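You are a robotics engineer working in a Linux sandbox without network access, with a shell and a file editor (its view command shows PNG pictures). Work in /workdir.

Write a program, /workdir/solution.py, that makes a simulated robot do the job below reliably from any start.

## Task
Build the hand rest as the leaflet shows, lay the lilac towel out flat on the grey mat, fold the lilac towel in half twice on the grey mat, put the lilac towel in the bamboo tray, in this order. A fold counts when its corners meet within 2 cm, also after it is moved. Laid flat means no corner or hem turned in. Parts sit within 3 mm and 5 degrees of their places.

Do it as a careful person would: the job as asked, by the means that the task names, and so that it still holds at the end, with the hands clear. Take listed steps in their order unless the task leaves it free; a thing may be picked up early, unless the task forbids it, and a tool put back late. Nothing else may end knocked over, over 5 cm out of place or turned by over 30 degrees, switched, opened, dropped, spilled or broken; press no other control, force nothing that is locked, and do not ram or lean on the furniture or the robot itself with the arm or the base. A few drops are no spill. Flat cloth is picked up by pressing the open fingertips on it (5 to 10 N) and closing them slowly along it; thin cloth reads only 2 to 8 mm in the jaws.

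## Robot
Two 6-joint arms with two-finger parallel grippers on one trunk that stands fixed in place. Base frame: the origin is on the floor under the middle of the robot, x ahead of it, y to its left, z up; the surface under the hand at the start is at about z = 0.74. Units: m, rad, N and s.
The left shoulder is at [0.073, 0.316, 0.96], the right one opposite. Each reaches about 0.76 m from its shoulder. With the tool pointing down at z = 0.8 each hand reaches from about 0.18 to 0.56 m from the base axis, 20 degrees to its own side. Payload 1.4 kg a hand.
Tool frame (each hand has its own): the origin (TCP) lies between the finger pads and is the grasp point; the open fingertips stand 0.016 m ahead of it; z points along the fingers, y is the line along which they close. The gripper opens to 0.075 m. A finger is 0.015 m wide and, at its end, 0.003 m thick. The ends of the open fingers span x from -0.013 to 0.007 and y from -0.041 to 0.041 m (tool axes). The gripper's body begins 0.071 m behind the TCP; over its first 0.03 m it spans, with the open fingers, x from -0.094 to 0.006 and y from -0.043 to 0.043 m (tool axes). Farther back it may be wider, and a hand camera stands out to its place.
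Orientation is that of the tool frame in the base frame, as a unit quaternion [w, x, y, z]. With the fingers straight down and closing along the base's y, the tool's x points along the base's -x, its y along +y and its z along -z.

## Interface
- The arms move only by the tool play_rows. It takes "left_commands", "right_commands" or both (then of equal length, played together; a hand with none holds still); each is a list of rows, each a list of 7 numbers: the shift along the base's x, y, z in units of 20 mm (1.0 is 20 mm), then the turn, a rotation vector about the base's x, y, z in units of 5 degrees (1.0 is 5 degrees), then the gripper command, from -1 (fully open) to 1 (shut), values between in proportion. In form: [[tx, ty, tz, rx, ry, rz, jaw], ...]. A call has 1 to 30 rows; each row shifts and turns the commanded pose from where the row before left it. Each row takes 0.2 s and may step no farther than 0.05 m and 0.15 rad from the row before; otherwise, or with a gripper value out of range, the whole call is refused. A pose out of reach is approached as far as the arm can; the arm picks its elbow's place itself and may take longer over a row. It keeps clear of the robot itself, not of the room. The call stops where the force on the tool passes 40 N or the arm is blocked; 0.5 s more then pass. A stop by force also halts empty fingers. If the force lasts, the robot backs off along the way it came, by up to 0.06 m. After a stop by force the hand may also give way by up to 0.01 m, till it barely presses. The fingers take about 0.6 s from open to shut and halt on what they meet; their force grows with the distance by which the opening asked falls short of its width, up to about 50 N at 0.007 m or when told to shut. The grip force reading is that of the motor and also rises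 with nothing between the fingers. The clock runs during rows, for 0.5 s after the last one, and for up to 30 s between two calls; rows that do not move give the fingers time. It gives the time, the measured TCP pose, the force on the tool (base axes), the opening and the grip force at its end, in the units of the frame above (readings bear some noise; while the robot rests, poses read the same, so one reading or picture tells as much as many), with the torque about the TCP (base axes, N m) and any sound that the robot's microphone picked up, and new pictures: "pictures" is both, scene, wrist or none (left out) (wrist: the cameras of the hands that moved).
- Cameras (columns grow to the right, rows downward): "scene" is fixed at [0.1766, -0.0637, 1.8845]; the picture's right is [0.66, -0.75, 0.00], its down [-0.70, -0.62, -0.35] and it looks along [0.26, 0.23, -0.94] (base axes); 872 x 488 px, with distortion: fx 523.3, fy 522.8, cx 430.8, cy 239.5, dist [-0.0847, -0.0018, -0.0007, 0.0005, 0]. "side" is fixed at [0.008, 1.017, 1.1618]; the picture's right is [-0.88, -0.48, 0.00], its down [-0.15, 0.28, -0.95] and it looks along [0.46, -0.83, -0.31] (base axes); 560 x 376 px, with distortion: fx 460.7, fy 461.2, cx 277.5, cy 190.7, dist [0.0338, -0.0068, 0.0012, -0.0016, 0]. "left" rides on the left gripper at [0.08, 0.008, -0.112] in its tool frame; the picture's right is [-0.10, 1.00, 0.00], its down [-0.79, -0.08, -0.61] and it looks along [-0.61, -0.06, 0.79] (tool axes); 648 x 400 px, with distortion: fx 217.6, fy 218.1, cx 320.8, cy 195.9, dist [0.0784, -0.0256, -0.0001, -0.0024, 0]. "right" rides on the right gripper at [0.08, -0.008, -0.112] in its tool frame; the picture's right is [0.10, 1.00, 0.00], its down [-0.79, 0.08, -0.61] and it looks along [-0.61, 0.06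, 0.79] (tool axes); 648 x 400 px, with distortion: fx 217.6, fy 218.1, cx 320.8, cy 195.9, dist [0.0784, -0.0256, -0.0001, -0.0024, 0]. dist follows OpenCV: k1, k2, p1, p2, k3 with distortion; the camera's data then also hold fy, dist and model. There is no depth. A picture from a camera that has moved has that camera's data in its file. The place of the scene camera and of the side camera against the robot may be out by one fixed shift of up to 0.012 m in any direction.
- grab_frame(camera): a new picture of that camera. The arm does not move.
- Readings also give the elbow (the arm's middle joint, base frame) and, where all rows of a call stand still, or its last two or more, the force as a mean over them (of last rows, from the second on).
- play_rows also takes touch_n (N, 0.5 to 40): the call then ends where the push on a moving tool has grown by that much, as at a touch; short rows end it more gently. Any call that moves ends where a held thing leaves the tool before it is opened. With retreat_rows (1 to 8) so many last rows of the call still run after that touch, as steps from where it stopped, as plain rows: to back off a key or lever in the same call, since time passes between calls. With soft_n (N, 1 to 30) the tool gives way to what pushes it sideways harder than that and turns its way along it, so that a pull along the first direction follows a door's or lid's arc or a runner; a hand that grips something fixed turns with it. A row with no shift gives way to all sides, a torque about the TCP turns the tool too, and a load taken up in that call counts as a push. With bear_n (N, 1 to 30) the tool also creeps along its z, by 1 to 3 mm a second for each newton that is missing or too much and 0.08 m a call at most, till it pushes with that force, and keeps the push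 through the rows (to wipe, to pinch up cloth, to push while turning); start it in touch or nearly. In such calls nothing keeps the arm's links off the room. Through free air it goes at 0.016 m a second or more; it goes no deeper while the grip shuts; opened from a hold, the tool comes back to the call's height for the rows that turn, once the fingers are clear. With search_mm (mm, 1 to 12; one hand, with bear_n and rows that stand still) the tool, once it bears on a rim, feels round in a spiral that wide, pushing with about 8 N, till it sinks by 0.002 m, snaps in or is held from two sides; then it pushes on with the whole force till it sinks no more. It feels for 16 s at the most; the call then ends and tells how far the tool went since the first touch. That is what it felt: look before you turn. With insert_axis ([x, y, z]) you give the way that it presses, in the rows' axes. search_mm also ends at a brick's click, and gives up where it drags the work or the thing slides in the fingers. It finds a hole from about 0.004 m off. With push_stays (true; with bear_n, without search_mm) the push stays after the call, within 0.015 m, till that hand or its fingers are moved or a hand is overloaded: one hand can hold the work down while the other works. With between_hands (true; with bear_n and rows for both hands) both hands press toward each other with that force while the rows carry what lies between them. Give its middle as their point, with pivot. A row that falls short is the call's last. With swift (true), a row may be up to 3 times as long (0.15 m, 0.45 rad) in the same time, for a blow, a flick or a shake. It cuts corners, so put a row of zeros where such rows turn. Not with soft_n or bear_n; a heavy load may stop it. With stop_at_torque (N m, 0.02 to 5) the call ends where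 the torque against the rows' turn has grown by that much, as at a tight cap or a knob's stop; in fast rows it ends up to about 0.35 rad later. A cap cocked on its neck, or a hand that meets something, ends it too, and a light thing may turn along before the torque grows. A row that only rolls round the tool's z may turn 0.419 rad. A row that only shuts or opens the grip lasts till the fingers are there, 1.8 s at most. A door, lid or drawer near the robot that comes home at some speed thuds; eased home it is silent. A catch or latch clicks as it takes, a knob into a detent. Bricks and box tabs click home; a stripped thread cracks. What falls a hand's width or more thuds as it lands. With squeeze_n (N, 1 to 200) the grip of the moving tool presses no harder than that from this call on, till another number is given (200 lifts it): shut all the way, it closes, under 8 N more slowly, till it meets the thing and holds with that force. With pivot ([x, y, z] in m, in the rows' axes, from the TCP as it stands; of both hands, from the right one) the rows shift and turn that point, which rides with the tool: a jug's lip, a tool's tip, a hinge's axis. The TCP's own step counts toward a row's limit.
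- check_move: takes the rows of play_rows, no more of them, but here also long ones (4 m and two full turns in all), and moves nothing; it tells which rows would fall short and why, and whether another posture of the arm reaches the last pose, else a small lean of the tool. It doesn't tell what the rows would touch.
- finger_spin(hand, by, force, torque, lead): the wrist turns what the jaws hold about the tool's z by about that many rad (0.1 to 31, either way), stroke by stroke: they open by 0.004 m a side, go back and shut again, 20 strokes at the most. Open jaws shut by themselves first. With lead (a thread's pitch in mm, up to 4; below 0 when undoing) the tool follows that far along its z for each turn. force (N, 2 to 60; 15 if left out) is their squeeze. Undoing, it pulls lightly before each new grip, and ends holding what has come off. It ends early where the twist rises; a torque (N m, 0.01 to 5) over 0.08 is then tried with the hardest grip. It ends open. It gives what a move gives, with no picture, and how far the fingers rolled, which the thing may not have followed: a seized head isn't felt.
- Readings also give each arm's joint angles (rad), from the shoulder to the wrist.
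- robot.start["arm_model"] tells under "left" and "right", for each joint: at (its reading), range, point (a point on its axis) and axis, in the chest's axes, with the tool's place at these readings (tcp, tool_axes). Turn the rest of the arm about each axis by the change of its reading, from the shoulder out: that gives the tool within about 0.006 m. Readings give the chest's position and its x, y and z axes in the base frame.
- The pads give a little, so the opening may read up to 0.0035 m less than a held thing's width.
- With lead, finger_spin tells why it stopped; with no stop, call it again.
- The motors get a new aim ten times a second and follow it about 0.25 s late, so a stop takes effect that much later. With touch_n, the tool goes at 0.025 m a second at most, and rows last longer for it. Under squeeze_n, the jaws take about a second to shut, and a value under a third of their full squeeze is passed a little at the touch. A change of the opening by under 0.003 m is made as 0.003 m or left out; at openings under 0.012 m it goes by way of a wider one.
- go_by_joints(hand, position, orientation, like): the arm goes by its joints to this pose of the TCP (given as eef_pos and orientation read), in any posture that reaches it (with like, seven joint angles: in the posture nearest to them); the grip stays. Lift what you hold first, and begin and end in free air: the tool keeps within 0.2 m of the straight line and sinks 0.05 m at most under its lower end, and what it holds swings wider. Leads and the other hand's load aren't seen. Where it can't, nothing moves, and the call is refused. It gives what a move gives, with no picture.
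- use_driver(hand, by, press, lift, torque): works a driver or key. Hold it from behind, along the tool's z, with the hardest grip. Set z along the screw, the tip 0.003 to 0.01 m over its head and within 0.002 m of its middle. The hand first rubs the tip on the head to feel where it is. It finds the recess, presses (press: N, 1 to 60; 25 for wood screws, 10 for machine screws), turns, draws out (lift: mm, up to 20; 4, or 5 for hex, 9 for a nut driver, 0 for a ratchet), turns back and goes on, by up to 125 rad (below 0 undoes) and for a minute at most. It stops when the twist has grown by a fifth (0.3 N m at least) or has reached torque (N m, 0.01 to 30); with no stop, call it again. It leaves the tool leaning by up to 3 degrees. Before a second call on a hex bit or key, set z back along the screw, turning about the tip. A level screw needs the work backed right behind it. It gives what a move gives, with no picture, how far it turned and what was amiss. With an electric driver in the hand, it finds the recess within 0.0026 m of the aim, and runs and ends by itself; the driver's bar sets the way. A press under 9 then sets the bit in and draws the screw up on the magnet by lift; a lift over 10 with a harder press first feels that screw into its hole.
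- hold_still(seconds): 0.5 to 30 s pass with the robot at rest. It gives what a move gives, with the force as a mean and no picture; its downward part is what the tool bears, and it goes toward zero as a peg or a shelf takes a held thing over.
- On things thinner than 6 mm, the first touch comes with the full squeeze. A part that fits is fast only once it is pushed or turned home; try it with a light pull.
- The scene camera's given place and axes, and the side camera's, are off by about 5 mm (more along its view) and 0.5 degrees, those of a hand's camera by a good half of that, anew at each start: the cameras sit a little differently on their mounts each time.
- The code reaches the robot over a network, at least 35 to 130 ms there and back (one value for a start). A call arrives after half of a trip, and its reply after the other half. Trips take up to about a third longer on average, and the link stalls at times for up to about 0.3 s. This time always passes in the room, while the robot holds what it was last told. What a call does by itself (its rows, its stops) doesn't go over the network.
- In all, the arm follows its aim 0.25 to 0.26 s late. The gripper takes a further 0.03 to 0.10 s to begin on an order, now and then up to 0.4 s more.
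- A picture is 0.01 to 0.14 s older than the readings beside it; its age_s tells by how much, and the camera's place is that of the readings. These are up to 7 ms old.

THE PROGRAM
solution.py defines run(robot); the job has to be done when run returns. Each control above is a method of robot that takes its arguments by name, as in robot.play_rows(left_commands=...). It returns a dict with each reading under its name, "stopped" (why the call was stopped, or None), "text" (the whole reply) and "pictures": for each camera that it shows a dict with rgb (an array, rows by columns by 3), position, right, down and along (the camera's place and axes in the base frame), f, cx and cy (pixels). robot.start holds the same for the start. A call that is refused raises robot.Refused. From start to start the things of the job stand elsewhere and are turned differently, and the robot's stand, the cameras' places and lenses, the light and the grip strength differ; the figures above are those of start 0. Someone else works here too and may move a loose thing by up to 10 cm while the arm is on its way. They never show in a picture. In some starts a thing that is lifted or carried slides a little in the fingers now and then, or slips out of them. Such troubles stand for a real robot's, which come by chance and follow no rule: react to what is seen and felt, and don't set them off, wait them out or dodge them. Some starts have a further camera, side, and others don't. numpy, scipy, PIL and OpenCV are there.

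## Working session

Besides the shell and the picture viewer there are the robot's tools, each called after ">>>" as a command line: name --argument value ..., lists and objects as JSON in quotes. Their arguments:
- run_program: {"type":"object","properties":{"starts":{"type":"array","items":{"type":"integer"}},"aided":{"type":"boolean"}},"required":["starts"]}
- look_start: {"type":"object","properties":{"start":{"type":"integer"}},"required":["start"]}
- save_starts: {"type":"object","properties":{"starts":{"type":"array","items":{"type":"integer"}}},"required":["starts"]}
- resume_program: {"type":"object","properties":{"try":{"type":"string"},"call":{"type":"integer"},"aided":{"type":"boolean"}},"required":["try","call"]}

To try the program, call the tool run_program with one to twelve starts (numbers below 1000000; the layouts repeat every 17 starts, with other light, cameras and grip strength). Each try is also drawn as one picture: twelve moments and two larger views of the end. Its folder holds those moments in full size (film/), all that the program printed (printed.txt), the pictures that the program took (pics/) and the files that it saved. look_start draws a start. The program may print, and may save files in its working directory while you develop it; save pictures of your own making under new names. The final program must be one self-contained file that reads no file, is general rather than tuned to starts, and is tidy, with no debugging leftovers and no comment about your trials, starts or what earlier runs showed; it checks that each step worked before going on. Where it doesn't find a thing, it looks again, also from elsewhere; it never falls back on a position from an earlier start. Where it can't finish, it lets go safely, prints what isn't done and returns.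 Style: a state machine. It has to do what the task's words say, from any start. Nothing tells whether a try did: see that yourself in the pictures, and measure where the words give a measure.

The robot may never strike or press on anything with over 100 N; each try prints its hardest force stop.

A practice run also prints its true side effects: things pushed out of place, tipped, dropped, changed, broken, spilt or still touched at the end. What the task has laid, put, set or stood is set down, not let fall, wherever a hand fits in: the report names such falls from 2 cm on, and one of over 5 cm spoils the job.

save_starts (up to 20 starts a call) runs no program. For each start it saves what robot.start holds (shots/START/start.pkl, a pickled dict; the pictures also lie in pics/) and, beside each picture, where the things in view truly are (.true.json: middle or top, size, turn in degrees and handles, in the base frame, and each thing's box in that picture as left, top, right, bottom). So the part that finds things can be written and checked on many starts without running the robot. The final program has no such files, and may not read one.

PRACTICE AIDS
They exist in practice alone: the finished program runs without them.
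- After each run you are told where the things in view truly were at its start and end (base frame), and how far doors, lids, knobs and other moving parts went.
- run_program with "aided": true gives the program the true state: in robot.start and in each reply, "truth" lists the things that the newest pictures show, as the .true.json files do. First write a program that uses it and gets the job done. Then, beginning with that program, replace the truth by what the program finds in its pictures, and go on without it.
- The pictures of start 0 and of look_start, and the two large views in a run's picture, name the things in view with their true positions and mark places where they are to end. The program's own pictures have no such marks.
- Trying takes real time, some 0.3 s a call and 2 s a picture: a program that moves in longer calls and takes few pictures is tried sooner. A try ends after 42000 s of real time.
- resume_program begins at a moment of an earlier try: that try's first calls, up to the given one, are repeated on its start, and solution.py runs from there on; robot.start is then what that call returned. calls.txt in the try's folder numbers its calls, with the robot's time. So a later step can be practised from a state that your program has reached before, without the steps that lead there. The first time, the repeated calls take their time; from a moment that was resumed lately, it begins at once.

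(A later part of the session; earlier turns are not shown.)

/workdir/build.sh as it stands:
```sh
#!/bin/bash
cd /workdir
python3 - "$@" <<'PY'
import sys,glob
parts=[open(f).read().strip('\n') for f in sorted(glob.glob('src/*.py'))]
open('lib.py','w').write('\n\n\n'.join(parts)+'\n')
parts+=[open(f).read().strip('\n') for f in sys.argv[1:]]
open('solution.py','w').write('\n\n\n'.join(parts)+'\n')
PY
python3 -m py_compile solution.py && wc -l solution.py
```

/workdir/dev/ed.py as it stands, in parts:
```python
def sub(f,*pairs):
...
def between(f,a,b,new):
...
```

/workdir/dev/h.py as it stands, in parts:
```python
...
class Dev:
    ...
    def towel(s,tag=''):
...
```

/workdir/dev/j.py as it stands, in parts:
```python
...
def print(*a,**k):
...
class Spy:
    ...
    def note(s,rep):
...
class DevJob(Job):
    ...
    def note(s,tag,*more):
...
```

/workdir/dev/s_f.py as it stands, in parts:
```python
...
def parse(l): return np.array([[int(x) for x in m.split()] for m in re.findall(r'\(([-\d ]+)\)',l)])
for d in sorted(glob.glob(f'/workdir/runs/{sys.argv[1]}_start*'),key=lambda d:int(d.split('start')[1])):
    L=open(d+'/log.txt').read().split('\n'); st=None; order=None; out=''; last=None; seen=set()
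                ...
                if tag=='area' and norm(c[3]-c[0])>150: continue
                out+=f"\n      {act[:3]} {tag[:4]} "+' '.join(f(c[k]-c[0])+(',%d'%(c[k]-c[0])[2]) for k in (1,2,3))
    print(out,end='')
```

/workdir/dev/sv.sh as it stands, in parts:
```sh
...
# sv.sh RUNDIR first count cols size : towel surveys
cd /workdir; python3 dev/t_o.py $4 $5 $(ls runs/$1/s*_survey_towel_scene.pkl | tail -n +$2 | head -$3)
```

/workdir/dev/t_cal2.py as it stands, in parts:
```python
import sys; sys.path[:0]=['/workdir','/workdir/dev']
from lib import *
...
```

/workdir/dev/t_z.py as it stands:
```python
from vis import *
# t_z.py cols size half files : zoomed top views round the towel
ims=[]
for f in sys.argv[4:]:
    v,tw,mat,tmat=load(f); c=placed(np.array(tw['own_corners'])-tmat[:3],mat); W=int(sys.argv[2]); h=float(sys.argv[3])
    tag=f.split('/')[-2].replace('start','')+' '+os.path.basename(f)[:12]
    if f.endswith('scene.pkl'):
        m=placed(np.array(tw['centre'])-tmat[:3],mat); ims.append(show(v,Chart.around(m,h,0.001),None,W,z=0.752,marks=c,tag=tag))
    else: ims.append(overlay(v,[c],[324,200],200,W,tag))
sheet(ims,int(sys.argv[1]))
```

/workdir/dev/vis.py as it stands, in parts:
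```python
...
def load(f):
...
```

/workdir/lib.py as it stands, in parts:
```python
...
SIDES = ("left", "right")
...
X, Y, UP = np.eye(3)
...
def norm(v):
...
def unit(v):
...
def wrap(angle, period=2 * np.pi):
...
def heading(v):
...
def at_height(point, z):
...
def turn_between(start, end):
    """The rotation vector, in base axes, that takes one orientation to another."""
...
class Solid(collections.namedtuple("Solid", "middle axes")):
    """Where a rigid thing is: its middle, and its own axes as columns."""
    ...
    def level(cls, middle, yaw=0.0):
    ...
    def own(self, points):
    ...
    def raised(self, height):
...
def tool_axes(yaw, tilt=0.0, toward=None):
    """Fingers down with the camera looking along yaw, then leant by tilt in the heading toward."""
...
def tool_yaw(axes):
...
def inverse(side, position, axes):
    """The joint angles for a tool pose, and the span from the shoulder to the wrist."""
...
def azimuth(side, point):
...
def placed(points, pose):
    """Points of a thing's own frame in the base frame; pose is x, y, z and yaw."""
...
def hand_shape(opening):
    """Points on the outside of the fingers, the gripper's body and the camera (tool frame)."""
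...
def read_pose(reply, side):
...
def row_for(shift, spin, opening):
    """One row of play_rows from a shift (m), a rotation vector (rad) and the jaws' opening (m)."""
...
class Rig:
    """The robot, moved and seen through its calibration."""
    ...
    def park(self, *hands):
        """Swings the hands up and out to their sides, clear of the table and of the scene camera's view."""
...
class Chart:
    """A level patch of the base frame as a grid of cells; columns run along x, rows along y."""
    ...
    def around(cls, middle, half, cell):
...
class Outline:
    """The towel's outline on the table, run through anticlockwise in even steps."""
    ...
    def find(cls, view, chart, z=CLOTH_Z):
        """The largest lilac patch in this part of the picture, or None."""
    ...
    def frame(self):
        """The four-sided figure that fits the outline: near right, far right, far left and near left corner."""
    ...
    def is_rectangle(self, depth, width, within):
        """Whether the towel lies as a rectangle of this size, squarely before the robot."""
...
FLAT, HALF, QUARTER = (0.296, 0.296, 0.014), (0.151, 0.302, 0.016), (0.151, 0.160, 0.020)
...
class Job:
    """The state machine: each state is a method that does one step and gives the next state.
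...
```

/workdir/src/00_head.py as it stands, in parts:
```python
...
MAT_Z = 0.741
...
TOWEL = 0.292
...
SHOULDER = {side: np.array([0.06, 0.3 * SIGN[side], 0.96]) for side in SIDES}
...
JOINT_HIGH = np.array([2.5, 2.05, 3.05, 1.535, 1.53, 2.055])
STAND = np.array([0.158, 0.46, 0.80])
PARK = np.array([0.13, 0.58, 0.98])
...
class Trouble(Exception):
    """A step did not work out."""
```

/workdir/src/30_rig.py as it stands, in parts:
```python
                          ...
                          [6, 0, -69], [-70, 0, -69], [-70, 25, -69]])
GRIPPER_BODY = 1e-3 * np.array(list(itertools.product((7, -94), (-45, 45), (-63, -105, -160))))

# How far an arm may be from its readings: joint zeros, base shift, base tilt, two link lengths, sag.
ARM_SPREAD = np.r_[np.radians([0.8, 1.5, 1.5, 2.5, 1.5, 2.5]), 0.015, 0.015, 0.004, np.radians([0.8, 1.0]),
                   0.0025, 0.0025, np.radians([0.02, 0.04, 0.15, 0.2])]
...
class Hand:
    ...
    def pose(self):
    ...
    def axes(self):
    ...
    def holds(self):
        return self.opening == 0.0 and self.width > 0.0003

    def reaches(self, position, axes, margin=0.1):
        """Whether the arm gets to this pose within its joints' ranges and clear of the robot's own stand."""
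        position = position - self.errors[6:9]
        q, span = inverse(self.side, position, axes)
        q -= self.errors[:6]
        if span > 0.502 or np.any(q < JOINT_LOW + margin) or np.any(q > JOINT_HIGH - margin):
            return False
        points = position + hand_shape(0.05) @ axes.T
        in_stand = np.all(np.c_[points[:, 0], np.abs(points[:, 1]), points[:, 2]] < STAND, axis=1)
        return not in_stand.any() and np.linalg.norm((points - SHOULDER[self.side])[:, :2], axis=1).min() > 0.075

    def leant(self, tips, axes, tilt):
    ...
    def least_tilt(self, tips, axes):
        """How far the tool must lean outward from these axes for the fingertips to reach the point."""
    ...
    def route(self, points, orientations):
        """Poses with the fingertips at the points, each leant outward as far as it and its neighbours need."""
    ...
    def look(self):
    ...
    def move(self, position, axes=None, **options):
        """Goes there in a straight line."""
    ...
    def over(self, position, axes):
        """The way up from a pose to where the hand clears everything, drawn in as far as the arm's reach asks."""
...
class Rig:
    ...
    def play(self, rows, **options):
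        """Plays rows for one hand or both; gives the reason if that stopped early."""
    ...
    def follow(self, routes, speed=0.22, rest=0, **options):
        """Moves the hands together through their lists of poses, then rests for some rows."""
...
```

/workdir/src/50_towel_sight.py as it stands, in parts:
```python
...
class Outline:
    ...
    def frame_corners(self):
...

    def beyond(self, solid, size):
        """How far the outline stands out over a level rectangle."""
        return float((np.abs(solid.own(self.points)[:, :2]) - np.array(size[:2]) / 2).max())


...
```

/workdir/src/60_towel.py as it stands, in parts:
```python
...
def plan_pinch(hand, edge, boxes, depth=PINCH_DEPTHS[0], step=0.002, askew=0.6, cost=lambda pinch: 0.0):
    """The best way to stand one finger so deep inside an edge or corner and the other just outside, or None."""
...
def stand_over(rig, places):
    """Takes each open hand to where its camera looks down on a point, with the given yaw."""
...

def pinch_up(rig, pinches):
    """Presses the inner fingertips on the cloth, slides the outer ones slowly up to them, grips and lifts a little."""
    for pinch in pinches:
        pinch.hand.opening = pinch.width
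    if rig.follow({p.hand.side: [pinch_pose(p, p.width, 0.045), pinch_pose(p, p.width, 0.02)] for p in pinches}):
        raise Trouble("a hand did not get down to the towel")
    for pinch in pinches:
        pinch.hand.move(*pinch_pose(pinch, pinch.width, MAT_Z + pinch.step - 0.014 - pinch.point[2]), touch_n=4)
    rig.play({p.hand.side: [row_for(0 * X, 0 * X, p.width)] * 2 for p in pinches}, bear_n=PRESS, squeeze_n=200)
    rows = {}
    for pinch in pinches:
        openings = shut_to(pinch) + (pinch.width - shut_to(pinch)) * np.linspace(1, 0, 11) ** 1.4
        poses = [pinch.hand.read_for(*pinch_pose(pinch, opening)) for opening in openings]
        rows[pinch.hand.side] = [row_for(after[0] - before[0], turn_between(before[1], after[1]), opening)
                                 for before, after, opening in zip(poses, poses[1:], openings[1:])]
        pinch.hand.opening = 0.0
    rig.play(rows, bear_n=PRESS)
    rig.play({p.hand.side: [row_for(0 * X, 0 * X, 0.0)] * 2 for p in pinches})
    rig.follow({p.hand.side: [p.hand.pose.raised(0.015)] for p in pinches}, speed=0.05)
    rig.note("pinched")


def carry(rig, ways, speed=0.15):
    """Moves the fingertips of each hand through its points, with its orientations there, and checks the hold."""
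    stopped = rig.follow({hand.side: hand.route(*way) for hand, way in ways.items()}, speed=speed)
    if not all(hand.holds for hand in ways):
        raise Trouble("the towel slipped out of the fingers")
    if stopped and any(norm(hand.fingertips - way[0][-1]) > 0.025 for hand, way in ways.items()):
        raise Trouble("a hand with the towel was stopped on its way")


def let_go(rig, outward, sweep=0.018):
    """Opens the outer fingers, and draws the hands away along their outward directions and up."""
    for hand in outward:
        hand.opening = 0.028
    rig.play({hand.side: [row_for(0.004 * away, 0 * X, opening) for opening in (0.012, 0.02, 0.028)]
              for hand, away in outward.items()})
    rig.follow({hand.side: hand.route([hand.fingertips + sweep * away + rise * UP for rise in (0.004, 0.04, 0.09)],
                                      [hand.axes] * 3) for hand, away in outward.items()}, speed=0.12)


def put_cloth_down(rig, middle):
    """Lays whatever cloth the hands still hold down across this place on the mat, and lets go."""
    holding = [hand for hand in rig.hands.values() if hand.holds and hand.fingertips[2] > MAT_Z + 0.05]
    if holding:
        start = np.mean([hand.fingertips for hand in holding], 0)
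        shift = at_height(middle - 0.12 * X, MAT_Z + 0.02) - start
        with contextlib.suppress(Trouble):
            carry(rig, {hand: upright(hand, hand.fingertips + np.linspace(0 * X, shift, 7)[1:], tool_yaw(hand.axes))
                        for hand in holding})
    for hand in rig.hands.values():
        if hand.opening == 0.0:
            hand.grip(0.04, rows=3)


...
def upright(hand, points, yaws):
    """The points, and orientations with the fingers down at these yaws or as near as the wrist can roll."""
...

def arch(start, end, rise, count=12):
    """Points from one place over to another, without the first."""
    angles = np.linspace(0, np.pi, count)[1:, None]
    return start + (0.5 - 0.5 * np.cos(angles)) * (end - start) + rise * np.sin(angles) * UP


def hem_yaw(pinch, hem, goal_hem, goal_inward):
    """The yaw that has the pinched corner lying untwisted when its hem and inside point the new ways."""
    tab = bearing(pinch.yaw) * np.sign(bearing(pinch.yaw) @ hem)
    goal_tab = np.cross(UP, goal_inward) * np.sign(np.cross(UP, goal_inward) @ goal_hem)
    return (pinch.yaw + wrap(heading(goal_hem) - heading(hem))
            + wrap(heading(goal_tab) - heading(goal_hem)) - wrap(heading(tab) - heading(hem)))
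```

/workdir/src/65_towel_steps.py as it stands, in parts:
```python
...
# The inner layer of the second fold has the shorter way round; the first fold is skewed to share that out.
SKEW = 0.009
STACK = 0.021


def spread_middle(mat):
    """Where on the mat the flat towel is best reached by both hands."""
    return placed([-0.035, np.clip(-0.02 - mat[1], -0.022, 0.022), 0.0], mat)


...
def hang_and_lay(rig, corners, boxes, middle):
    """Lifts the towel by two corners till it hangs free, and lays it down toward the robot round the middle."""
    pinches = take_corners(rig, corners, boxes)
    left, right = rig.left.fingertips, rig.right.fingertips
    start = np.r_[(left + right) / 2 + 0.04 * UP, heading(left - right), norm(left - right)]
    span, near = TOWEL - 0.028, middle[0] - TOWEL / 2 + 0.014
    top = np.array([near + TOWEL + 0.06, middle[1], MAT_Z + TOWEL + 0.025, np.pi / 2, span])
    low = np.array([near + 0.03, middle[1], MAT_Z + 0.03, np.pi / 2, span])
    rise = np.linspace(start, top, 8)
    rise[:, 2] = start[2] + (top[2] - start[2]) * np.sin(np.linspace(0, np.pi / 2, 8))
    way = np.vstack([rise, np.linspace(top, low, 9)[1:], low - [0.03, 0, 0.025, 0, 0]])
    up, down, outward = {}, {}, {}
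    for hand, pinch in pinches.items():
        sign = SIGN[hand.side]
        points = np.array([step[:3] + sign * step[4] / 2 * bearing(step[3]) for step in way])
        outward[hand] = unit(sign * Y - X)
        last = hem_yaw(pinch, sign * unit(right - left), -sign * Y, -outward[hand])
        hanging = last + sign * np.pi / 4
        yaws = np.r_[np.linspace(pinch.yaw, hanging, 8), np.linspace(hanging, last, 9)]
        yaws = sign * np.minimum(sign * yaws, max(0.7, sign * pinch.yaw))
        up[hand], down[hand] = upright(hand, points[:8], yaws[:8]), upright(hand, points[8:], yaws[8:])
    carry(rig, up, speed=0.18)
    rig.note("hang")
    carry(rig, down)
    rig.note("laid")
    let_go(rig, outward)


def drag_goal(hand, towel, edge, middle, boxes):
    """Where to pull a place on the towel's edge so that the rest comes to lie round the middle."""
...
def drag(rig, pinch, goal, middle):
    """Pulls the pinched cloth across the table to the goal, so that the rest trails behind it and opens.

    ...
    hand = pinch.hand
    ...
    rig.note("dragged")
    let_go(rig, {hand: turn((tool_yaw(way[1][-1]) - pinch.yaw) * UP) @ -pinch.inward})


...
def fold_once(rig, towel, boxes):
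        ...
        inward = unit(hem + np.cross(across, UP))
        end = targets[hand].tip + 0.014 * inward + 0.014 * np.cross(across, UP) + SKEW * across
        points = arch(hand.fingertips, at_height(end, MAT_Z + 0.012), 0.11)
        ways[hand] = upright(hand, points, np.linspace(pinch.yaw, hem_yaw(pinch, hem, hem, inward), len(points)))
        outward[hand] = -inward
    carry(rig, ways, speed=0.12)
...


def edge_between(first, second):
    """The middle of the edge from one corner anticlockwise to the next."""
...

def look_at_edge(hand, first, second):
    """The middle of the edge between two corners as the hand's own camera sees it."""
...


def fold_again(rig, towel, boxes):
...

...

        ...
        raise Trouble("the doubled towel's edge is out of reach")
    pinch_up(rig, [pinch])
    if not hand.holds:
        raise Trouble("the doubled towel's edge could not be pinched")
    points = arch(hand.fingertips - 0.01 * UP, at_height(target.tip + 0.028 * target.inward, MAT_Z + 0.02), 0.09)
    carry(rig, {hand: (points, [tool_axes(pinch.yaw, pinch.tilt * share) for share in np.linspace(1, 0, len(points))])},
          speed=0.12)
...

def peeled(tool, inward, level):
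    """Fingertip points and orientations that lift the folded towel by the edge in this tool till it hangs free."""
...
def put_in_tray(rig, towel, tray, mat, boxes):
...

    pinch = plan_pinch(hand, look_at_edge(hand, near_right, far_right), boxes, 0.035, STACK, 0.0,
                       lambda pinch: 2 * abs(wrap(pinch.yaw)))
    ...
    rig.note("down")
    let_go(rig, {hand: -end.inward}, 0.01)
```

```bash
cd /workdir && cat > dev/t_e.py <<'E'
from vis import *
import lib,re
lib.LOG=lambda *a:None
# scene frame against true corners, for flat and once-folded towels
for d in sorted(glob.glob(f'/workdir/runs/{sys.argv[1]}_start*')):
    seen=set()
    for f in sorted(glob.glob(d+'/s*_survey_towel_scene.pkl')):
        v,tw,mat,tmat=load(f)
        if tw is None: continue
        c=placed(np.array(tw['own_corners'])-tmat[:3],mat)
        if c.round(3).tobytes() in seen: continue
        seen.add(c.round(3).tobytes())
        o=Outline.find(v,Chart(mat[:2]+[-0.32,-0.65],mat[:2]+[0.42,0.35],0.002))
        fr=o.frame(); s=np.linalg.norm(fr-np.roll(fr,-1,0),axis=1); I=lambda x:' '.join('%4.0f'%a for a in np.ravel(x)*1000)
        if o.is_rectangle(*FLAT):
            e=[c[np.argmin(np.linalg.norm(c-p,axis=1))]-p for p in fr]; print(d[-7:],'flat',*[I(x[:2])+' |' for x in e])
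        elif o.is_rectangle(0.151,0.302,0.03):
            k=np.argsort(c[:,1]); r,l=c[k[:2]],c[k[2:]]; u=unit(fr[2]-fr[1]); n=np.cross(u,UP)
            print(d[-7:],'half',I(s),' from fold: r',I((fr[1]-r)@n),'l',I((fr[2]-l)@n),'mean diff',I(((fr[1]-r)@n).mean()-((fr[2]-l)@n).mean()),' y r',I((r-fr[0])@u),'l',I((l-fr[3])@u))
E
python3 dev/t_e.py 035; grep -h -B3 -A3 "meet the robot" runs/035_start{2,4,6,10}/texts.txt | grep -v "^--$" | cut -c1-260 | head -40
```

```text
_start1 flat  -11    2 |  -10   -4 |   -8   -1 |   -3   -4 |
_start1 half  154  300  153  300  from fold: r  143  148 l  141  148 mean diff    1  y r    2    7 l   -9   -3
start10 flat    1    4 |   -6    1 |  -10    5 |   -1   11 |
start13 flat   -8    1 |   -8   -1 |   -8    1 |   -3   -1 |
start13 half  144  299  153  305  from fold: r  150  148 l  154  143 mean diff    1  y r    1   15 l  -14   -4
start15 flat   -3    2 |   -9   -0 |   -8    2 |   -3   -4 |
start15 half  155  302  155  292  from fold: r  159  135 l  160  142 mean diff   -4  y r   -1    2 l  -11   -1
start16 flat   -9    8 |   -8   -2 |   -7    2 |   -1    1 |
start16 half  161  306  146  309  from fold: r  132  156 l  150  147 mean diff   -5  y r    0   10 l  -20   -8
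_start2 flat   -7    7 |   -8    0 |   -8    3 |   -3    0 |
_start2 half  153  300  150  309  from fold: r  140  154 l  156  143 mean diff   -3  y r    5   12 l  -15   -6
_start3 flat   -5    4 |   -6   -0 |  -10    5 |   -9    0 |
_start3 half  153  298  149  299  from fold: r  142  155 l  144  149 mean diff    2  y r    1    1 l  -14   -5
_start4 flat   -2    3 |   -6    0 |  -11    3 |   -9   -0 |
_start4 half  149  299  149  308  from fold: r  138  149 l  143  140 mean diff    2  y r    2   14 l  -24  -11
_start6 flat   -1   -0 |   -7   -2 |  -12    4 |    0  -15 |
_start6 half  149  301  144  302  from fold: r  150  147 l  150  130 mean diff    9  y r    1    9 l  -18   -4
_start7 flat   -6    5 |   -9   -1 |   -7    2 |   -2   -1 |
_start7 half  145  301  154  305  from fold: r  151  143 l  155  141 mean diff   -1  y r    5   13 l  -16   -3
_start9 flat   -8   -0 |  -10   -2 |   -8   -3 |   -3   -4 |
_start9 half  148  302  155  304  from fold: r  150  139 l  156  144 mean diff   -5  y r    3   15 l  -16   -4
left_finger_force: 0.0
left_joint angles: [1.031, 0.394, 0.0, 2.058, 0.602, 1.618, -1.016]
left_elbow: [0.1231, 0.196, 1.2041]
left hand out of reach, approached as far as the arm can: row 2 (row 2: the arm would meet the robot's body; short by 0.009 m and 0.017 rad)
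right_eef_pos: [0.3607, -0.2053, 0.8022]
right_orientation: [0.017, 0.169, 0.985, 0.039]
right_force: [-0.5, 0.1, 0.5]
right_finger_force: 0.0
right_joint angles: [0.065, -0.122, 0.0, 2.658, 0.599, 1.621, -1.096]
right_elbow: [0.0479, -0.3011, 1.2221]
right hand out of reach, approached as far as the arm can: row 2 (row 2: the arm would meet the robot's body; short by 0.015 m and 0.017 rad)
right joints allow a turn about the tool's z of: [1.222, -0.524]
chest position: [0.0, -0.0001, 0.96]
chest axes: [[1.0, 0.0, 0.0], [0.0, 1.0, 0.0], [0.0, 0.0, 1.0]]
right_finger_force: 0.1
right_joint angles: [0.073, -0.127, 0.0, 2.667, 0.586, 1.623, -1.084]
right_elbow: [0.046, -0.3009, 1.222]
right hand out of reach, approached as far as the arm can: row 2 (row 2: the arm would meet the robot's body; short by 0.014 m and 0.017 rad)
right joints allow a turn about the tool's z of: [1.047, -0.524]
chest position: [0.0, -0.0001, 0.96]
chest axes: [[1.0, 0.0, 0.0], [0.0, 1.0, 0.0], [0.0, 0.0, 1.0]]
right_finger_force: 51.6
right_joint angles: [0.867, 0.314, 0.0, 2.424, 0.405, 1.595, -1.464]
right_elbow: [0.1259, -0.2219, 1.2109]
right hand out of reach, approached as far as the arm can: row 18 (row 18: the arm would meet the robot's body; short by 0.009 m and 0.017 rad)
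left joints allow a turn about the tool's z of: [2.793, -0.698]
right joints allow a turn about the tool's z of: [3.84, 0.0]
chest position: [0.0, -0.0001, 0.96]
right_finger_force: 0.0
right_joint angles: [0.864, 0.318, 0.0, 2.423, 0.408, 1.593, -1.473]
right_elbow: [0.1259, -0.2219, 1.2109]
right hand out of reach, approached as far as the arm can: row 1 (row 1: the arm would meet the robot's body; short by 0.004 m and 0.0 rad)
left joints allow a turn about the tool's z of: [2.618, -0.698]
right joints allow a turn about the tool's z of: [3.84, 0.0]
chest position: [0.0, -0.0001, 0.96]
right_finger_force: 0.1
right_joint angles: [0.864, 0.316, 0.0, 2.424, 0.408, 1.595, -1.477]
right_elbow: [0.1259, -0.2219, 1.2109]
right hand out of reach, approached as far as the arm can: row 1 (row 1: the arm would meet the robot's body; short by 0.018 m and 0.0 rad)
left joints allow a turn about the tool's z of: [2.443, -0.698]
```

```bash
cd /workdir && cat > dev/t_b.py <<'E'
from vis import *
import re
seen=set()
for f in sorted(glob.glob('/workdir/runs/03*/texts.txt')):
    for blk in open(f).read().split('--- '):
        for side in SIDES:
            m=re.search(side+r" hand out of reach.*\((row \d+: .*)\)",blk)
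            if not m: continue
            g=lambda k:np.array(eval(re.search(side+'_'+k+r': (\[.*\])',blk).group(1)))
            p,R=read_pose({side+'_eef_pos':g('eef_pos'),side+'_orientation':g('orientation')},side)
            key=(f,tuple((p*50).round()))
            if key in seen: continue
            seen.add(key)
            pts=p+hand_shape(0.05)@R.T; low=pts[pts[:,2]<0.9]
            print(f.split('/')[-2][4:],blk.split()[0],side[0],p,'z',R[:,2].round(2),'yaw %.2f'%tool_yaw(R),'q',inverse(side,p,R)[0].round(2),'minx',pts[pts[:,0].argmin()],m.group(1)[7:].replace("the arm would meet the robot's ",''))
E
python3 dev/t_b.py
```

```text
start7 387 l [0.232 0.025 0.766] z [ 0.03 -0.03 -1.  ] yaw -1.82 q [-1.11  0.58  2.    0.52 -0.01  0.71] minx [ 0.144 -0.047  0.836] body; short by 0.019 m and 0.0 rad
start10 202 r [ 0.216 -0.406  0.828] z [ 0.04 -0.04 -1.  ] yaw 1.12 q [-0.34 -0.18  2.64  0.63  0.02 -1.46] minx [ 0.15  -0.48   0.954] body; short by 0.024 m and 0.017 rad
start10 251 l [0.26  0.081 0.778] z [ 0.02 -0.05 -1.  ] yaw -2.34 q [-0.97  0.39  2.25  0.45  0.01  1.37] minx [0.146 0.062 0.847]  body; short by 0.004 m and 0.017 rad
start10 254 r [ 0.258 -0.157  0.779] z [ 0.04  0.02 -1.  ] yaw 2.34 q [ 0.82  0.22  2.5   0.38  0.02 -1.52] minx [ 0.143 -0.136  0.845] body; short by 0.004 m and 0.0 rad
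start10 277 l [0.26  0.126 0.773] z [ 0.   -0.03 -1.  ] yaw -2.43 q [-0.87  0.31  2.4   0.41  0.01  1.56] minx [0.146 0.116 0.844] body; short by 0.003 m and 0.0 rad
start16 386 l [0.235 0.162 0.766] z [ 0.12 -0.1  -0.99] yaw 0.97 q [-0.45  0.15  2.7   0.14  0.03 -1.42] minx [0.148 0.104 0.888] body; short by 0.009 m and 0.0 rad
start2 210 l [0.264 0.048 0.813] z [ 0.08 -0.05 -1.  ] yaw -2.04 q [-1.03  0.39  2.06  0.6  -0.05  1.02] minx [ 0.157 -0.002  0.878] body; short by 0.009 m and 0.017 rad
start4 227 r [ 0.221 -0.338  0.817] z [ 0.01 -0.05 -1.  ] yaw 1.16 q [ 0.06 -0.12  2.66  0.6   0.05 -1.1 ] minx [ 0.158 -0.314  0.886] body; short by 0.015 m and 0.017 rad
start4 265 r [ 0.257 -0.142  0.77 ] z [ 0.02 -0.02 -1.  ] yaw 2.33 q [ 0.87  0.32  2.42  0.41  0.02 -1.46] minx [ 0.144 -0.117  0.839]  body; short by 0.009 m and 0.017 rad
start4 292 l [0.257 0.148 0.77 ] z [-0.03  0.04 -1.  ] yaw -2.37 q [-0.84  0.33  2.41  0.46 -0.01  1.53] minx [0.146 0.127 0.843] body; short by 0.016 m and 0.0 rad
start4 292 r [ 0.258 -0.151  0.773] z [-0.   -0.01 -1.  ] yaw 2.39 q [ 0.83  0.28  2.45  0.42  0.01 -1.56] minx [ 0.145 -0.133  0.844] body; short by 0.012 m and 0.0 rad
start4 409 l [0.222 0.06  0.811] z [-0.01  0.05 -1.  ] yaw -1.95 q [-1.1   0.42  2.04  0.73 -0.01  0.86] minx [ 0.128 -0.006  0.88 ]  body; short by 0.024 m and 0.0 rad
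start6 202 r [0.216 0.093 0.832] z [ 0.02 -0.01 -1.  ] yaw 1.33 q [ 1.21  0.87  1.17  1.1   0.02 -0.12] minx [0.15  0.104 0.902] body; short by 0.028 m and 0.035 rad
start9 244 l [0.256 0.132 0.77 ] z [ 0.01 -0.01 -1.  ] yaw -2.31 q [-0.88  0.32  2.4   0.41  0.    1.43] minx [0.144 0.106 0.841]  body; short by 0.013 m and 0.035 rad
start9 248 l [0.255 0.132 0.77 ] z [ 0.   -0.01 -1.  ] yaw -2.32 q [-0.88  0.33  2.4   0.41  0.    1.44] minx [0.143 0.108 0.841] body; short by 0.019 m and 0.0 rad
start9 270 r [ 0.258 -0.116  0.77 ] z [ 0.02  0.02 -1.  ] yaw 2.36 q [ 0.91  0.35  2.37  0.41  0.   -1.44] minx [ 0.144 -0.097  0.84 ] body; short by 0.004 m and 0.0 rad
start9 271 l [0.257 0.158 0.772] z [-0.01 -0.01 -1.  ] yaw -2.38 q [-0.8   0.26  2.48  0.4   0.01  1.58] minx [0.145 0.14  0.844] body; short by 0.013 m and 0.0 rad
```

```bash
cd /workdir && cat > dev/probe.py <<'E'
import re,json
def run(robot):
    rig=Rig(robot); rig.park(); out=[]
    p0,R0=read_pose(rig.reply,'right')
    for y in (-0.45,-0.38,-0.3,-0.15,0.0):
      for z in (0.741,0.79,0.83):
        for yaw in np.arange(-1.6,2.9,0.4):
          for tilt in (0,):
            R=tool_axes(yaw,tilt); p=np.array([0.33,y,z+0.016])
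            if abs(wrap(yaw-azimuth('right',p)))>1.9: continue
            mid=np.array([0.33,y,0.92]); 
            rows=[row_for(mid-p0,turn_between(R0,R),0.04),row_for(p-mid,0*X,0.04)]+[row_for(-0.007*X,0*X,0.04)]*28
            try: t=robot.check_move(right_commands=rows)['text']
            except robot.Refused as e: t='REF '+str(e)
            out.append((y,z,float(yaw),tilt,t))
    json.dump(out,open('probe.json','w'))
E
./build.sh dev/probe.py && echo ok
```

```text
2224 solution.py
ok
```

>>> run_program --starts '[0]' --aided true

```text
start 0: the program ran to its end; ended at 24 s after 136 calls; force stops 0; side effects: none; picture: runs/036_start0/film.png
truly, at the start (base frame, m): hand rest foot middle [0.501, 0.342, 0.75], turned -159.0 degrees; wrist cushion middle [0.499, 0.481, 0.76], turned -3.0 degrees; gold post middle [0.276, 0.423, 0.772], turned 84.0 degrees; gold post middle [0.305, 0.332, 0.772], turned -16.0 degrees; gold post middle [0.288, 0.472, 0.772], turned -135.0 degrees; lilac towel middle [0.339, -0.218, 0.76], its own corners [[0.403, -0.126, 0.743], [0.368, -0.259, 0.743], [0.385, -0.331, 0.743], [0.221, -0.157, 0.749]], 36% lying open; grey mat top [0.412, 0.1, 0.741], turned -90.0 degrees; tray top [0.577, -0.23, 0.745], turned -90.0 degrees; bamboo tray middle [0.577, -0.23, 0.752], turned -90.0 degrees
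truly, at the end (base frame, m): hand rest foot middle [0.501, 0.342, 0.75], turned -159.0 degrees; wrist cushion middle [0.499, 0.481, 0.76], turned -3.0 degrees; gold post middle [0.276, 0.423, 0.772], turned 84.0 degrees; gold post middle [0.305, 0.332, 0.772], turned -16.0 degrees; gold post middle [0.288, 0.472, 0.772], turned -135.0 degrees; lilac towel middle [0.339, -0.218, 0.76], its own corners [[0.403, -0.126, 0.743], [0.368, -0.259, 0.743], [0.385, -0.331, 0.743], [0.221, -0.157, 0.749]], 36% lying open; grey mat top [0.412, 0.1, 0.741], turned -90.0 degrees; tray top [0.577, -0.23, 0.745], turned -90.0 degrees
```

```bash
cd /workdir && cat > dev/t_p.py <<'E'
from vis import *
import json,re
D=json.load(open('runs/036_start0/probe.json'))
print(D[20][4][:500])
T={}
for y,z,yaw,tilt,t in D:
    m=re.search(r'row (\d+): ([^;]*);',t)
    if not m: T.setdefault((y,z),[]).append(f'{yaw:.1f}:--'); continue
    x=0.33-0.007*(int(m.group(1))-3); pts=np.array([x,y,z+0.016])+hand_shape(0.05)@tool_axes(yaw).T
    T.setdefault((y,z),[]).append(f"{yaw:.1f}:{x*1000:.0f}{'b' if 'body' in m.group(2) else 'j'}")
for k,v in T.items(): print(k,*v)
E
python3 dev/t_p.py
```

```text
right hand would fall short: row 25, 26, 27, 28, 29, 30 (row 25: the arm would meet the robot's body; short by 0.004 m and 0.0 rad; no clear posture reaches the last pose from here)
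(-0.45, 0.741) -1.6:-- -1.2:155b -0.8:169b -0.4:162b -0.0:176b 0.4:197b 0.8:218b 1.2:225b
(-0.45, 0.79) -1.6:-- -1.2:-- -0.8:141b -0.4:155b -0.0:176b 0.4:197b 0.8:211b 1.2:225b
(-0.45, 0.83) -1.6:-- -1.2:-- -0.8:141b -0.4:155b -0.0:176b 0.4:190b 0.8:204b 1.2:211b
(-0.38, 0.741) -1.6:232b -1.2:225b -0.8:211b -0.4:197b -0.0:197b 0.4:197b 0.8:218b 1.2:225b 1.6:232b
(-0.38, 0.79) -1.6:225b -1.2:225b -0.8:211b -0.4:197b -0.0:176b 0.4:197b 0.8:211b 1.2:225b 1.6:232b
(-0.38, 0.83) -1.6:211b -1.2:211b -0.8:204b -0.4:204b -0.0:176b 0.4:190b 0.8:204b 1.2:211b 1.6:211b
(-0.3, 0.741) -1.6:232b -1.2:225b -0.8:211b -0.4:204b -0.0:204b 0.4:197b 0.8:218b 1.2:225b 1.6:232b
(-0.3, 0.79) -1.6:232b -1.2:225b -0.8:211b -0.4:218b -0.0:225b 0.4:197b 0.8:211b 1.2:225b 1.6:232b
(-0.3, 0.83) -1.6:211b -1.2:211b -0.8:204b -0.4:225b -0.0:232b 0.4:197b 0.8:204b 1.2:211b 1.6:211b
(-0.15, 0.741) -1.2:225b -0.8:211b -0.4:197b -0.0:176b 0.4:197b 0.8:218b 1.2:225b 1.6:232b 2.0:344j 2.4:344j
(-0.15, 0.79) -1.2:225b -0.8:211b -0.4:197b -0.0:176b 0.4:197b 0.8:211b 1.2:225b 1.6:232b 2.0:344j 2.4:344j
(-0.15, 0.83) -1.2:211b -0.8:204b -0.4:190b -0.0:176b 0.4:190b 0.8:204b 1.2:211b 1.6:211b 2.0:344j 2.4:344j
(0.0, 0.741) -0.8:211b -0.4:197b -0.0:176b 0.4:197b 0.8:218b 1.2:225b 1.6:232b 2.0:344j 2.4:344j
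(0.0, 0.79) -0.8:211b -0.4:197b -0.0:176b 0.4:197b 0.8:211b 1.2:225b 1.6:232b 2.0:344j 2.4:344j
(0.0, 0.83) -0.8:204b -0.4:190b -0.0:176b 0.4:190b 0.8:204b 1.2:211b 1.6:211b 2.0:344j 2.4:344j
```

```bash
cd /workdir && grep -h "left the tool" runs/03*/texts.txt | sort | uniq -c | head; grep -h "left the tool" runs/035*/log.txt | head -20; grep -h "pinched" runs/035*/log.txt | grep -o "w=[-0-9.]*" | cut -c3- | sort -n | tr '\n' ' '; echo; grep -h -E "^\[[0-9]+\] (hang|laid|dragged|folded) " runs/035*/log.txt | grep -o "w=[-0-9.]*" | cut -c3- | sort -n | tr '\n' ' '; cat dev/ed.py; grep -n "holds" src/*
```

```text
      1 stopped in row 1 (left hand): the held thing left the tool; the commanded pose is now the measured one
      5 stopped in row 10 (left hand): the held thing left the tool; the commanded pose is now the measured one
      8 stopped in row 10 (right hand): the held thing left the tool; the commanded pose is now the measured one
      1 stopped in row 18 (right hand): the held thing left the tool; the commanded pose is now the measured one
      1 stopped in row 3 (left hand): the held thing left the tool; the commanded pose is now the measured one
      1 stopped in row 4 (left hand): the held thing left the tool; the commanded pose is now the measured one
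      2 stopped in row 5 (left hand): the held thing left the tool; the commanded pose is now the measured one
      1 stopped in row 6 (left hand): the held thing left the tool; the commanded pose is now the measured one
      1 stopped in row 7 (right hand): the held thing left the tool; the commanded pose is now the measured one
      1 stopped in row 8 (left hand): the held thing left the tool; the commanded pose is now the measured one
   !stop 52 stopped in row 3 (left hand): the held thing left the tool; the commanded pose is now the measured one
   !stop 64 stopped in row 5 (left hand): the held thing left the tool; the commanded pose is now the measured one
   !stop 172 stopped in row 4 (left hand): the held thing left the tool; the commanded pose is now the measured one
   !stop 287 stopped in row 8 (left hand): the held thing left the tool; the commanded pose is now the measured one
   !stop 334 stopped in row 10 (right hand): the held thing left the tool; the commanded pose is now the measured one
   !stop 210 stopped in row 10 (right hand): the held thing left the tool; the commanded pose is now the measured one
   !stop 255 stopped in row 10 (right hand): the held thing left the tool; the commanded pose is now the measured one
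   !stop 248 stopped in row 10 (left hand): the held thing left the tool; the commanded pose is now the measured one
   !stop 263 stopped in row 10 (left hand): the held thing left the tool; the commanded pose is now the measured one
   !stop 374 stopped in row 10 (left hand): the held thing left the tool; the commanded pose is now the measured one
   !stop 73 stopped in row 10 (left hand): the held thing left the tool; the commanded pose is now the measured one
   !stop 277 stopped in row 10 (right hand): the held thing left the tool; the commanded pose is now the measured one
   !stop 326 stopped in row 10 (right hand): the held thing left the tool; the commanded pose is now the measured one
   !stop 244 stopped in row 18 (right hand): the held thing left the tool; the commanded pose is now the measured one
   !stop 303 stopped in row 10 (right hand): the held thing left the tool; the commanded pose is now the measured one
   !stop 135 stopped in row 6 (left hand): the held thing left the tool; the commanded pose is now the measured one
0.0 0.0 0.0 0.0 0.0 0.0 0.0 0.0 0.0 0.4 1.2 1.9 1.9 2.0 2.0 2.0 2.1 2.1 2.1 2.1 2.1 2.1 2.1 2.1 2.2 2.2 2.2 2.2 2.2 2.2 2.2 2.2 2.2 2.2 2.2 2.2 2.3 2.3 2.3 2.3 2.3 2.3 2.3 2.3 2.3 2.3 2.3 2.3 2.3 2.3 2.3 2.4 2.4 2.4 2.4 2.4 2.5 2.5 2.5 2.5 2.5 2.5 2.5 2.5 2.5 2.5 2.5 2.5 2.5 2.5 2.5 2.5 2.5 2.5 2.5 2.5 2.6 2.6 2.6 2.6 2.6 2.6 2.7 2.7 2.8 2.8 2.8 3.0 3.1 3.1 3.1 3.1 3.4 3.4 3.4 3.6 3.6 3.6 3.9 3.9 3.9 4.0 4.1 4.2 4.2 4.2 6.3 7.1 7.3 8.9 11.3 
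1.0 1.1 1.4 1.8 1.8 1.9 1.9 1.9 1.9 1.9 1.9 1.9 2.0 2.0 2.0 2.0 2.0 2.1 2.1 2.1 2.1 2.1 2.1 2.1 2.1 2.1 2.1 2.1 2.1 2.1 2.1 2.2 2.2 2.2 2.2 2.2 2.2 2.2 2.2 2.2 2.2 2.2 2.2 2.2 2.2 2.2 2.2 2.2 2.2 2.2 2.2 2.2 2.3 2.3 2.3 2.3 2.3 2.3 2.3 2.3 2.3 2.3 2.3 2.3 2.3 2.3 2.3 2.3 2.3 2.3 2.3 2.3 2.3 2.4 2.4 2.4 2.5 2.5 2.5 2.5 2.5 2.5 2.5 2.5 2.5 2.5 2.5 2.5 2.5 2.5 2.5 2.5 2.5 2.5 2.5 2.5 2.5 2.6 2.7 2.8 2.8 3.0 3.1 3.4 3.4 3.6 3.6 3.7 3.9 3.9 4.0 4.2 def sub(f,*pairs):
    f='/workdir/'+f; s=open(f).read()
    for a,b in zip(pairs[::2],pairs[1::2]):
        assert a in s,(f,a)
        s=s.replace(a,b)
    open(f,'w').write(s)
def between(f,a,b,new):
    f='/workdir/'+f; s=open(f).read(); i=s.index(a); j=s.index(b,i+1) if b else len(s); open(f,'w').write(s[:i]+new+s[j:])
src/30_rig.py:106:    def holds(self):
src/60_towel.py:77:    if not all(hand.holds for hand in ways):
src/60_towel.py:95:    holding = [hand for hand in rig.hands.values() if hand.holds and hand.fingertips[2] > MAT_Z + 0.05]
src/60_towel.py:137:        free = [hand for hand in corners if not hand.holds]
src/60_towel.py:146:        if all(hand.holds for hand in corners):
src/65_towel_steps.py:161:    if not hand.holds:
src/65_towel_steps.py:180:    """Scoops the folded towel up by its closed edge, which holds all four layers, and lays it in the tray."""
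```

```bash
cd /workdir && for s in 7 9 13 16 1 2; do grep -B2 "== first_fold" runs/035_start$s/log.txt | head -2 | tr '\n' ' '; echo; done; f=""; for s in 7 9 13; do n=$(grep -B2 "== first_fold" runs/035_start$s/log.txt | head -1 | awk '{print $1}' | cut -c2-); f="$f runs/035_start$s/s$(printf %03d $n)_survey_towel_scene.pkl"; done; python3 dev/t_z.py 3 480 0.19 $f
```

```text
   s34 area 1.02      T open 0.97 (298 -157 752) (584 -171 749) (594 126 744) (297 126 749) gaps  
   s37 area 1.02      T open 0.98 (535 140 745) (526 -157 744) (236 -157 751) (239 126 755) gaps  
   s34 area 1.03      T open 1.0 (296 -165 748) (592 -162 744) (585 135 744) (289 124 749) gaps  
   s34 area 1.02      T open 0.99 (292 10 745) (585 8 744) (579 306 744) (285 295 751) gaps  
   s40 area 1.01      T open 0.97 (328 -104 744) (615 -120 752) (637 176 744) (339 178 749) gaps  
   s37 area 1.02      T open 0.99 (343 -170 744) (632 -191 748) (643 106 744) (347 114 750) gaps  
```

View /workdir/my/a.png

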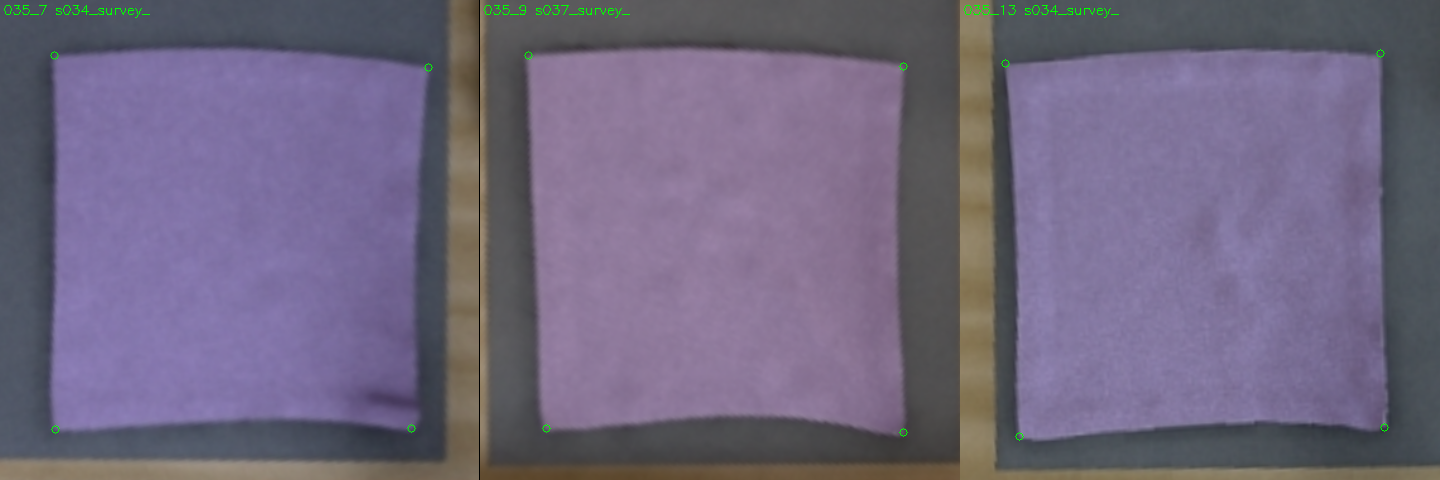

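```bash
cd /workdir && cat > /tmp/e1.py <<'E'
import sys; sys.path.insert(0,'/workdir/dev')
from ed import *
sub('src/00_head.py',"STAND = np.array([0.158, 0.46, 0.80])","STAND = np.array([0.174, 0.46, 0.87])")
sub('src/30_rig.py',
"GRIPPER_BODY = 1e-3 * np.array(list(itertools.product((7, -94), (-45, 45), (-63, -105, -160))))\n",
"GRIPPER_BODY = 1e-3 * np.array(list(itertools.product((7, -94), (-45, 45), (-63, -105, -160))))\n# The box round the gripper that the robot keeps clear of its own stand.\nGRIPPER_HULL = 1e-3 * np.array(list(itertools.product((7, -70), (-63, 63), (16, -70))))\n",
"""        points = position + hand_shape(0.05) @ axes.T
        in_stand = np.all(np.c_[points[:, 0], np.abs(points[:, 1]), points[:, 2]] < STAND, axis=1)
        return not in_stand.any() and np.linalg.norm((points - SHOULDER[self.side])[:, :2], axis=1).min() > 0.075
""","""        hull, points = position + GRIPPER_HULL @ axes.T, position + hand_shape(0.05) @ axes.T
        in_stand = np.all(np.c_[hull[:, 0], np.abs(hull[:, 1]), hull[:, 2]] < STAND, axis=1)
        return not in_stand.any() and np.linalg.norm((points - SHOULDER[self.side])[:, :2], axis=1).min() > 0.08
""",
"self.width > 0.0003","self.width > 0.0001")
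sub('src/50_towel_sight.py',
"    def beyond(self, solid, size):",
'''    def edge_near(self, edge, length):
        """The middle of the straight edge of this length that lies about there; None if there is none."""
        local = Solid.level(edge.tip, heading(edge.inward))
        inward, along, _ = local.own(self.points[self.seen]).T
        side = (np.abs(along) < 0.35 * length) & (np.abs(inward) < 0.025)
        if side.sum() < 20:
            return None
        slope, offset = np.polyfit(along[side], inward[side], 1)
        ends = [along[(np.abs(inward - offset - 0.028) < 0.016) & (np.abs(along - end) < 0.03)]
                for end in (length / 2, -length / 2)]
        if min(map(len, ends)) < 5:
            return None
        middle = np.mean([np.median(end) for end in ends])
        return edge._replace(tip=local.points([offset + slope * middle, middle, 0.0]),
                             inward=local.axes @ unit([1.0, -slope, 0.0]))

    def beyond(self, solid, size):''')
sub('src/60_towel.py',
'''def pinch_up(rig, pinches):
    """Presses the inner fingertips on the cloth, slides the outer ones slowly up to them, grips and lifts a little."""''',
'''def pinch_up(rig, pinches, least=0.001):
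    """Presses the inner fingertips on the cloth, slides the outer ones slowly up to them, grips and lifts a little.

    Jaws that read less than the least have not got enough cloth, and open again."""''',
'''    rig.note("pinched")
''','''    rig.note("pinched")
    for pinch in pinches:
        if pinch.hand.width < least:
            pinch.hand.move(*pinch.hand.pose.raised(-0.01))
            let_go(rig, {pinch.hand: -pinch.inward})
''')
between('src/60_towel.py','def carry(','def put_cloth_down','''def carry(rig, ways, speed=0.15):
    """Moves the fingertips of each hand through its points, with its orientations there, and checks the hold.

    The last leg is a call of its own, which takes up what the soft joints have left over."""
    routes = {hand: hand.route(*way) for hand, way in ways.items()}
    for legs in (slice(0, -1), slice(-1, None)):
        stopped = rig.follow({hand.side: route[legs] for hand, route in routes.items()}, speed=speed)
        if "left the tool" in (stopped or "") or not all(hand.holds for hand in ways):
            raise Trouble("the towel slipped out of the fingers")
        if stopped and any(norm(hand.position - route[legs][-1].middle) > 0.025 for hand, route in routes.items()):
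            raise Trouble("a hand with the towel was stopped on its way")
    LOG("off", *[hand.fingertips - way[0][-1] for hand, way in ways.items()])


def let_go(rig, outward, sweep=0.0):
    """Opens the outer fingers while the inner ones stay, then draws the hands outward by the sweep, and up."""
    for hand in outward:
        hand.opening = 0.036
    rig.play({hand.side: [row_for(0.004 * away, 0 * X, opening) for opening in (0.012, 0.02, 0.028, 0.036)]
              for hand, away in outward.items()})
    rig.follow({hand.side: hand.route([hand.fingertips + sweep * away + rise * UP for rise in (0.004, 0.04, 0.09)],
                                      [hand.axes] * 3) for hand, away in outward.items()}, speed=0.12)


''')
between('src/60_towel.py','def arch(','def hem_yaw','''def arch(start, end, rise):
    """Points from one place over to another; they come down gently, so that cloth stays taut behind the hand."""
    shares = np.array([0.05, 0.15, 0.3, 0.45, 0.6, 0.75, 0.88, 1.0])[:, None]
    heights = np.array([0.3, 0.7, 1.0, 0.95, 0.72, 0.42, 0.18, 0.0])[:, None]
    return start + shares * (end - start) + rise * heights * UP


''')
sub('src/65_towel_steps.py',
"placed([-0.035, np.clip","placed([np.clip(0.43 - mat[0], -0.035, -0.015), np.clip",
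"near + TOWEL + 0.06, middle[1]","near + TOWEL + 0.05, middle[1]",
"    let_go(rig, outward)\n\n\ndef drag_goal","    let_go(rig, outward, 0.014)\n\n\ndef drag_goal",
"@ -pinch.inward})","@ -pinch.inward}, 0.014)",
"""        end = targets[hand].tip + 0.014 * inward + 0.014 * np.cross(across, UP) + SKEW * across
        points = arch(hand.fingertips, at_height(end, MAT_Z + 0.012), 0.11)
        ways[hand] = upright(hand, points, np.linspace(pinch.yaw, hem_yaw(pinch, hem, hem, inward), len(points)))
""","""        end = at_height(targets[hand].tip + PAR["in1"] * inward - SKEW * across, MAT_Z + PAR["z1"])
        yaw = next((yaw for yaw in np.linspace(hem_yaw(pinch, hem, hem, inward), pinch.yaw, 12)
                    if hand.least_tilt(end, tool_axes(yaw)) < 0.3), pinch.yaw)
        points = arch(hand.fingertips - 0.01 * UP, end, PAR["h1"])
        ways[hand] = upright(hand, points, np.linspace(pinch.yaw, yaw, len(points)))
""",
"SKEW = 0.009\n","SKEW = 0.009\nPAR = dict(in1=0.022, z1=0.014, h1=0.09, in2=0.024, z2=0.024, h2=0.08, d3=0.035)\n")
between('src/65_towel_steps.py','def look_at_edge','def peeled','''def look_at_edge(hand, edge, z):
    """The middle of the folded towel's short edge as the hand's own camera sees it."""
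    stand_over(hand.rig, {hand: (edge.tip, 0.0)})
    outline = Outline.find(hand.look(), Chart.around(edge.tip, 0.13, 0.001), z)
    seen = outline and outline.edge_near(edge, TOWEL / 2)
    if not seen:
        raise Trouble("an edge of the towel is not where it was")
    LOG("edge", hand.side, seen.tip, seen.tip - edge.tip, seen.inward)
    return seen


def fold_again(rig, towel, boxes):
    """Folds the left edge of the doubled towel onto its right edge, with one hand at the middle of that edge."""
    near_right, far_right, far_left, near_left = towel.frame_corners()
    edge, target = edge_between(far_left, near_left), edge_between(near_right, far_right)
    LOG("scene edges", *[(towel.edge_near(e, TOWEL / 2) or e).tip for e in (target, edge)])

    def plan(hand, edge):
        return plan_pinch(hand, edge, boxes, 0.021, 0.005, 0.0, lambda pinch: 2 * abs(wrap(pinch.yaw)))

    def cost(hand):
        pinch = plan(hand, edge)
        return pinch.cost + 1.5 * hand.least_tilt(target.tip + 0.03 * (target.inward + UP), tool_axes(0.0)) if pinch else np.inf

    hand = min(rig.hands.values(), key=cost)
    target = look_at_edge(hand, target, 0.749)
    pinch = plan(hand, look_at_edge(hand, edge, 0.749))
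    if pinch is None:
        raise Trouble("the doubled towel's edge is out of reach")
    pinch_up(rig, [pinch], 0.0032)
    if not hand.holds:
        raise Trouble("both layers of the doubled towel could not be pinched")
    points = arch(hand.fingertips - 0.01 * UP, at_height(target.tip + PAR["in2"] * target.inward, MAT_Z + PAR["z2"]), PAR["h2"])
    spin = wrap(heading(-target.inward) - heading(pinch.inward))
    carry(rig, {hand: (points, [tool_axes(pinch.yaw + spin * share, pinch.tilt * (1 - share))
                                for share in np.linspace(0, 1, len(points))])}, speed=0.12)
    rig.note("folded")
    let_go(rig, {hand: -target.inward})


''')
sub('src/65_towel_steps.py',
"Scoops the folded towel up by its closed edge, which holds all four layers, and lays it in the tray.","Scoops the folded towel up by its four hems, which keeps the corners together, and lays it in the tray.",
"look_at_edge(hand, near_right, far_right), boxes, 0.035, STACK, 0.0,","look_at_edge(hand, edge_between(near_right, far_right), 0.752), boxes, PAR[\"d3\"], STACK, 0.0,",
"""    pinch_up(rig, [pinch])
    if hand.width < 0.0048:
        hand.move(*hand.pose.raised(-0.012))
        let_go(rig, {hand: -pinch.inward}, 0.01)
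""","""    pinch_up(rig, [pinch], 0.0048)
    if not hand.holds:
""",
"let_go(rig, {hand: -end.inward}, 0.01)","let_go(rig, {hand: -end.inward}, 0.01)")
sub('dev/s_f.py',"""' '.join(f(c[k]-c[0])+(',%d'%(c[k]-c[0])[2]) for k in (1,2,3))""","""' '.join(f(c[k]-c[3])+(',%d'%(c[k]-c[3])[2]) for k in (2,1,0))+'  G%d'%max(norm((a-b)[:2]) for a in c for b in c)""",
"""glob.glob(f'/workdir/runs/{sys.argv[1]}_start*'),key=lambda d:int(d.split('start')[1]))""","""sum((glob.glob(f'/workdir/runs/{a}_start*') for a in sys.argv[1:]),[]),key=lambda d:(d.split('/')[-1][:3],int(d.split('start')[1])))""")
E
python3 /tmp/e1.py && cat > dev/x.py <<'E'
DevJob.MOST_TRIES=dict(Job.MOST_TRIES,spread_towel=0,put_away=2,second_fold=2,first_fold=1)
E
cat build.sh; cat dev/j.py dev/x.py > dev/_t.py; ./build.sh dev/_t.py
```

```text
#!/bin/bash
cd /workdir
python3 - "$@" <<'PY'
import sys,glob
parts=[open(f).read().strip('\n') for f in sorted(glob.glob('src/*.py'))]
open('lib.py','w').write('\n\n\n'.join(parts)+'\n')
parts+=[open(f).read().strip('\n') for f in sys.argv[1:]]
open('solution.py','w').write('\n\n\n'.join(parts)+'\n')
PY
python3 -m py_compile solution.py && wc -l solution.py
2334 solution.py
```

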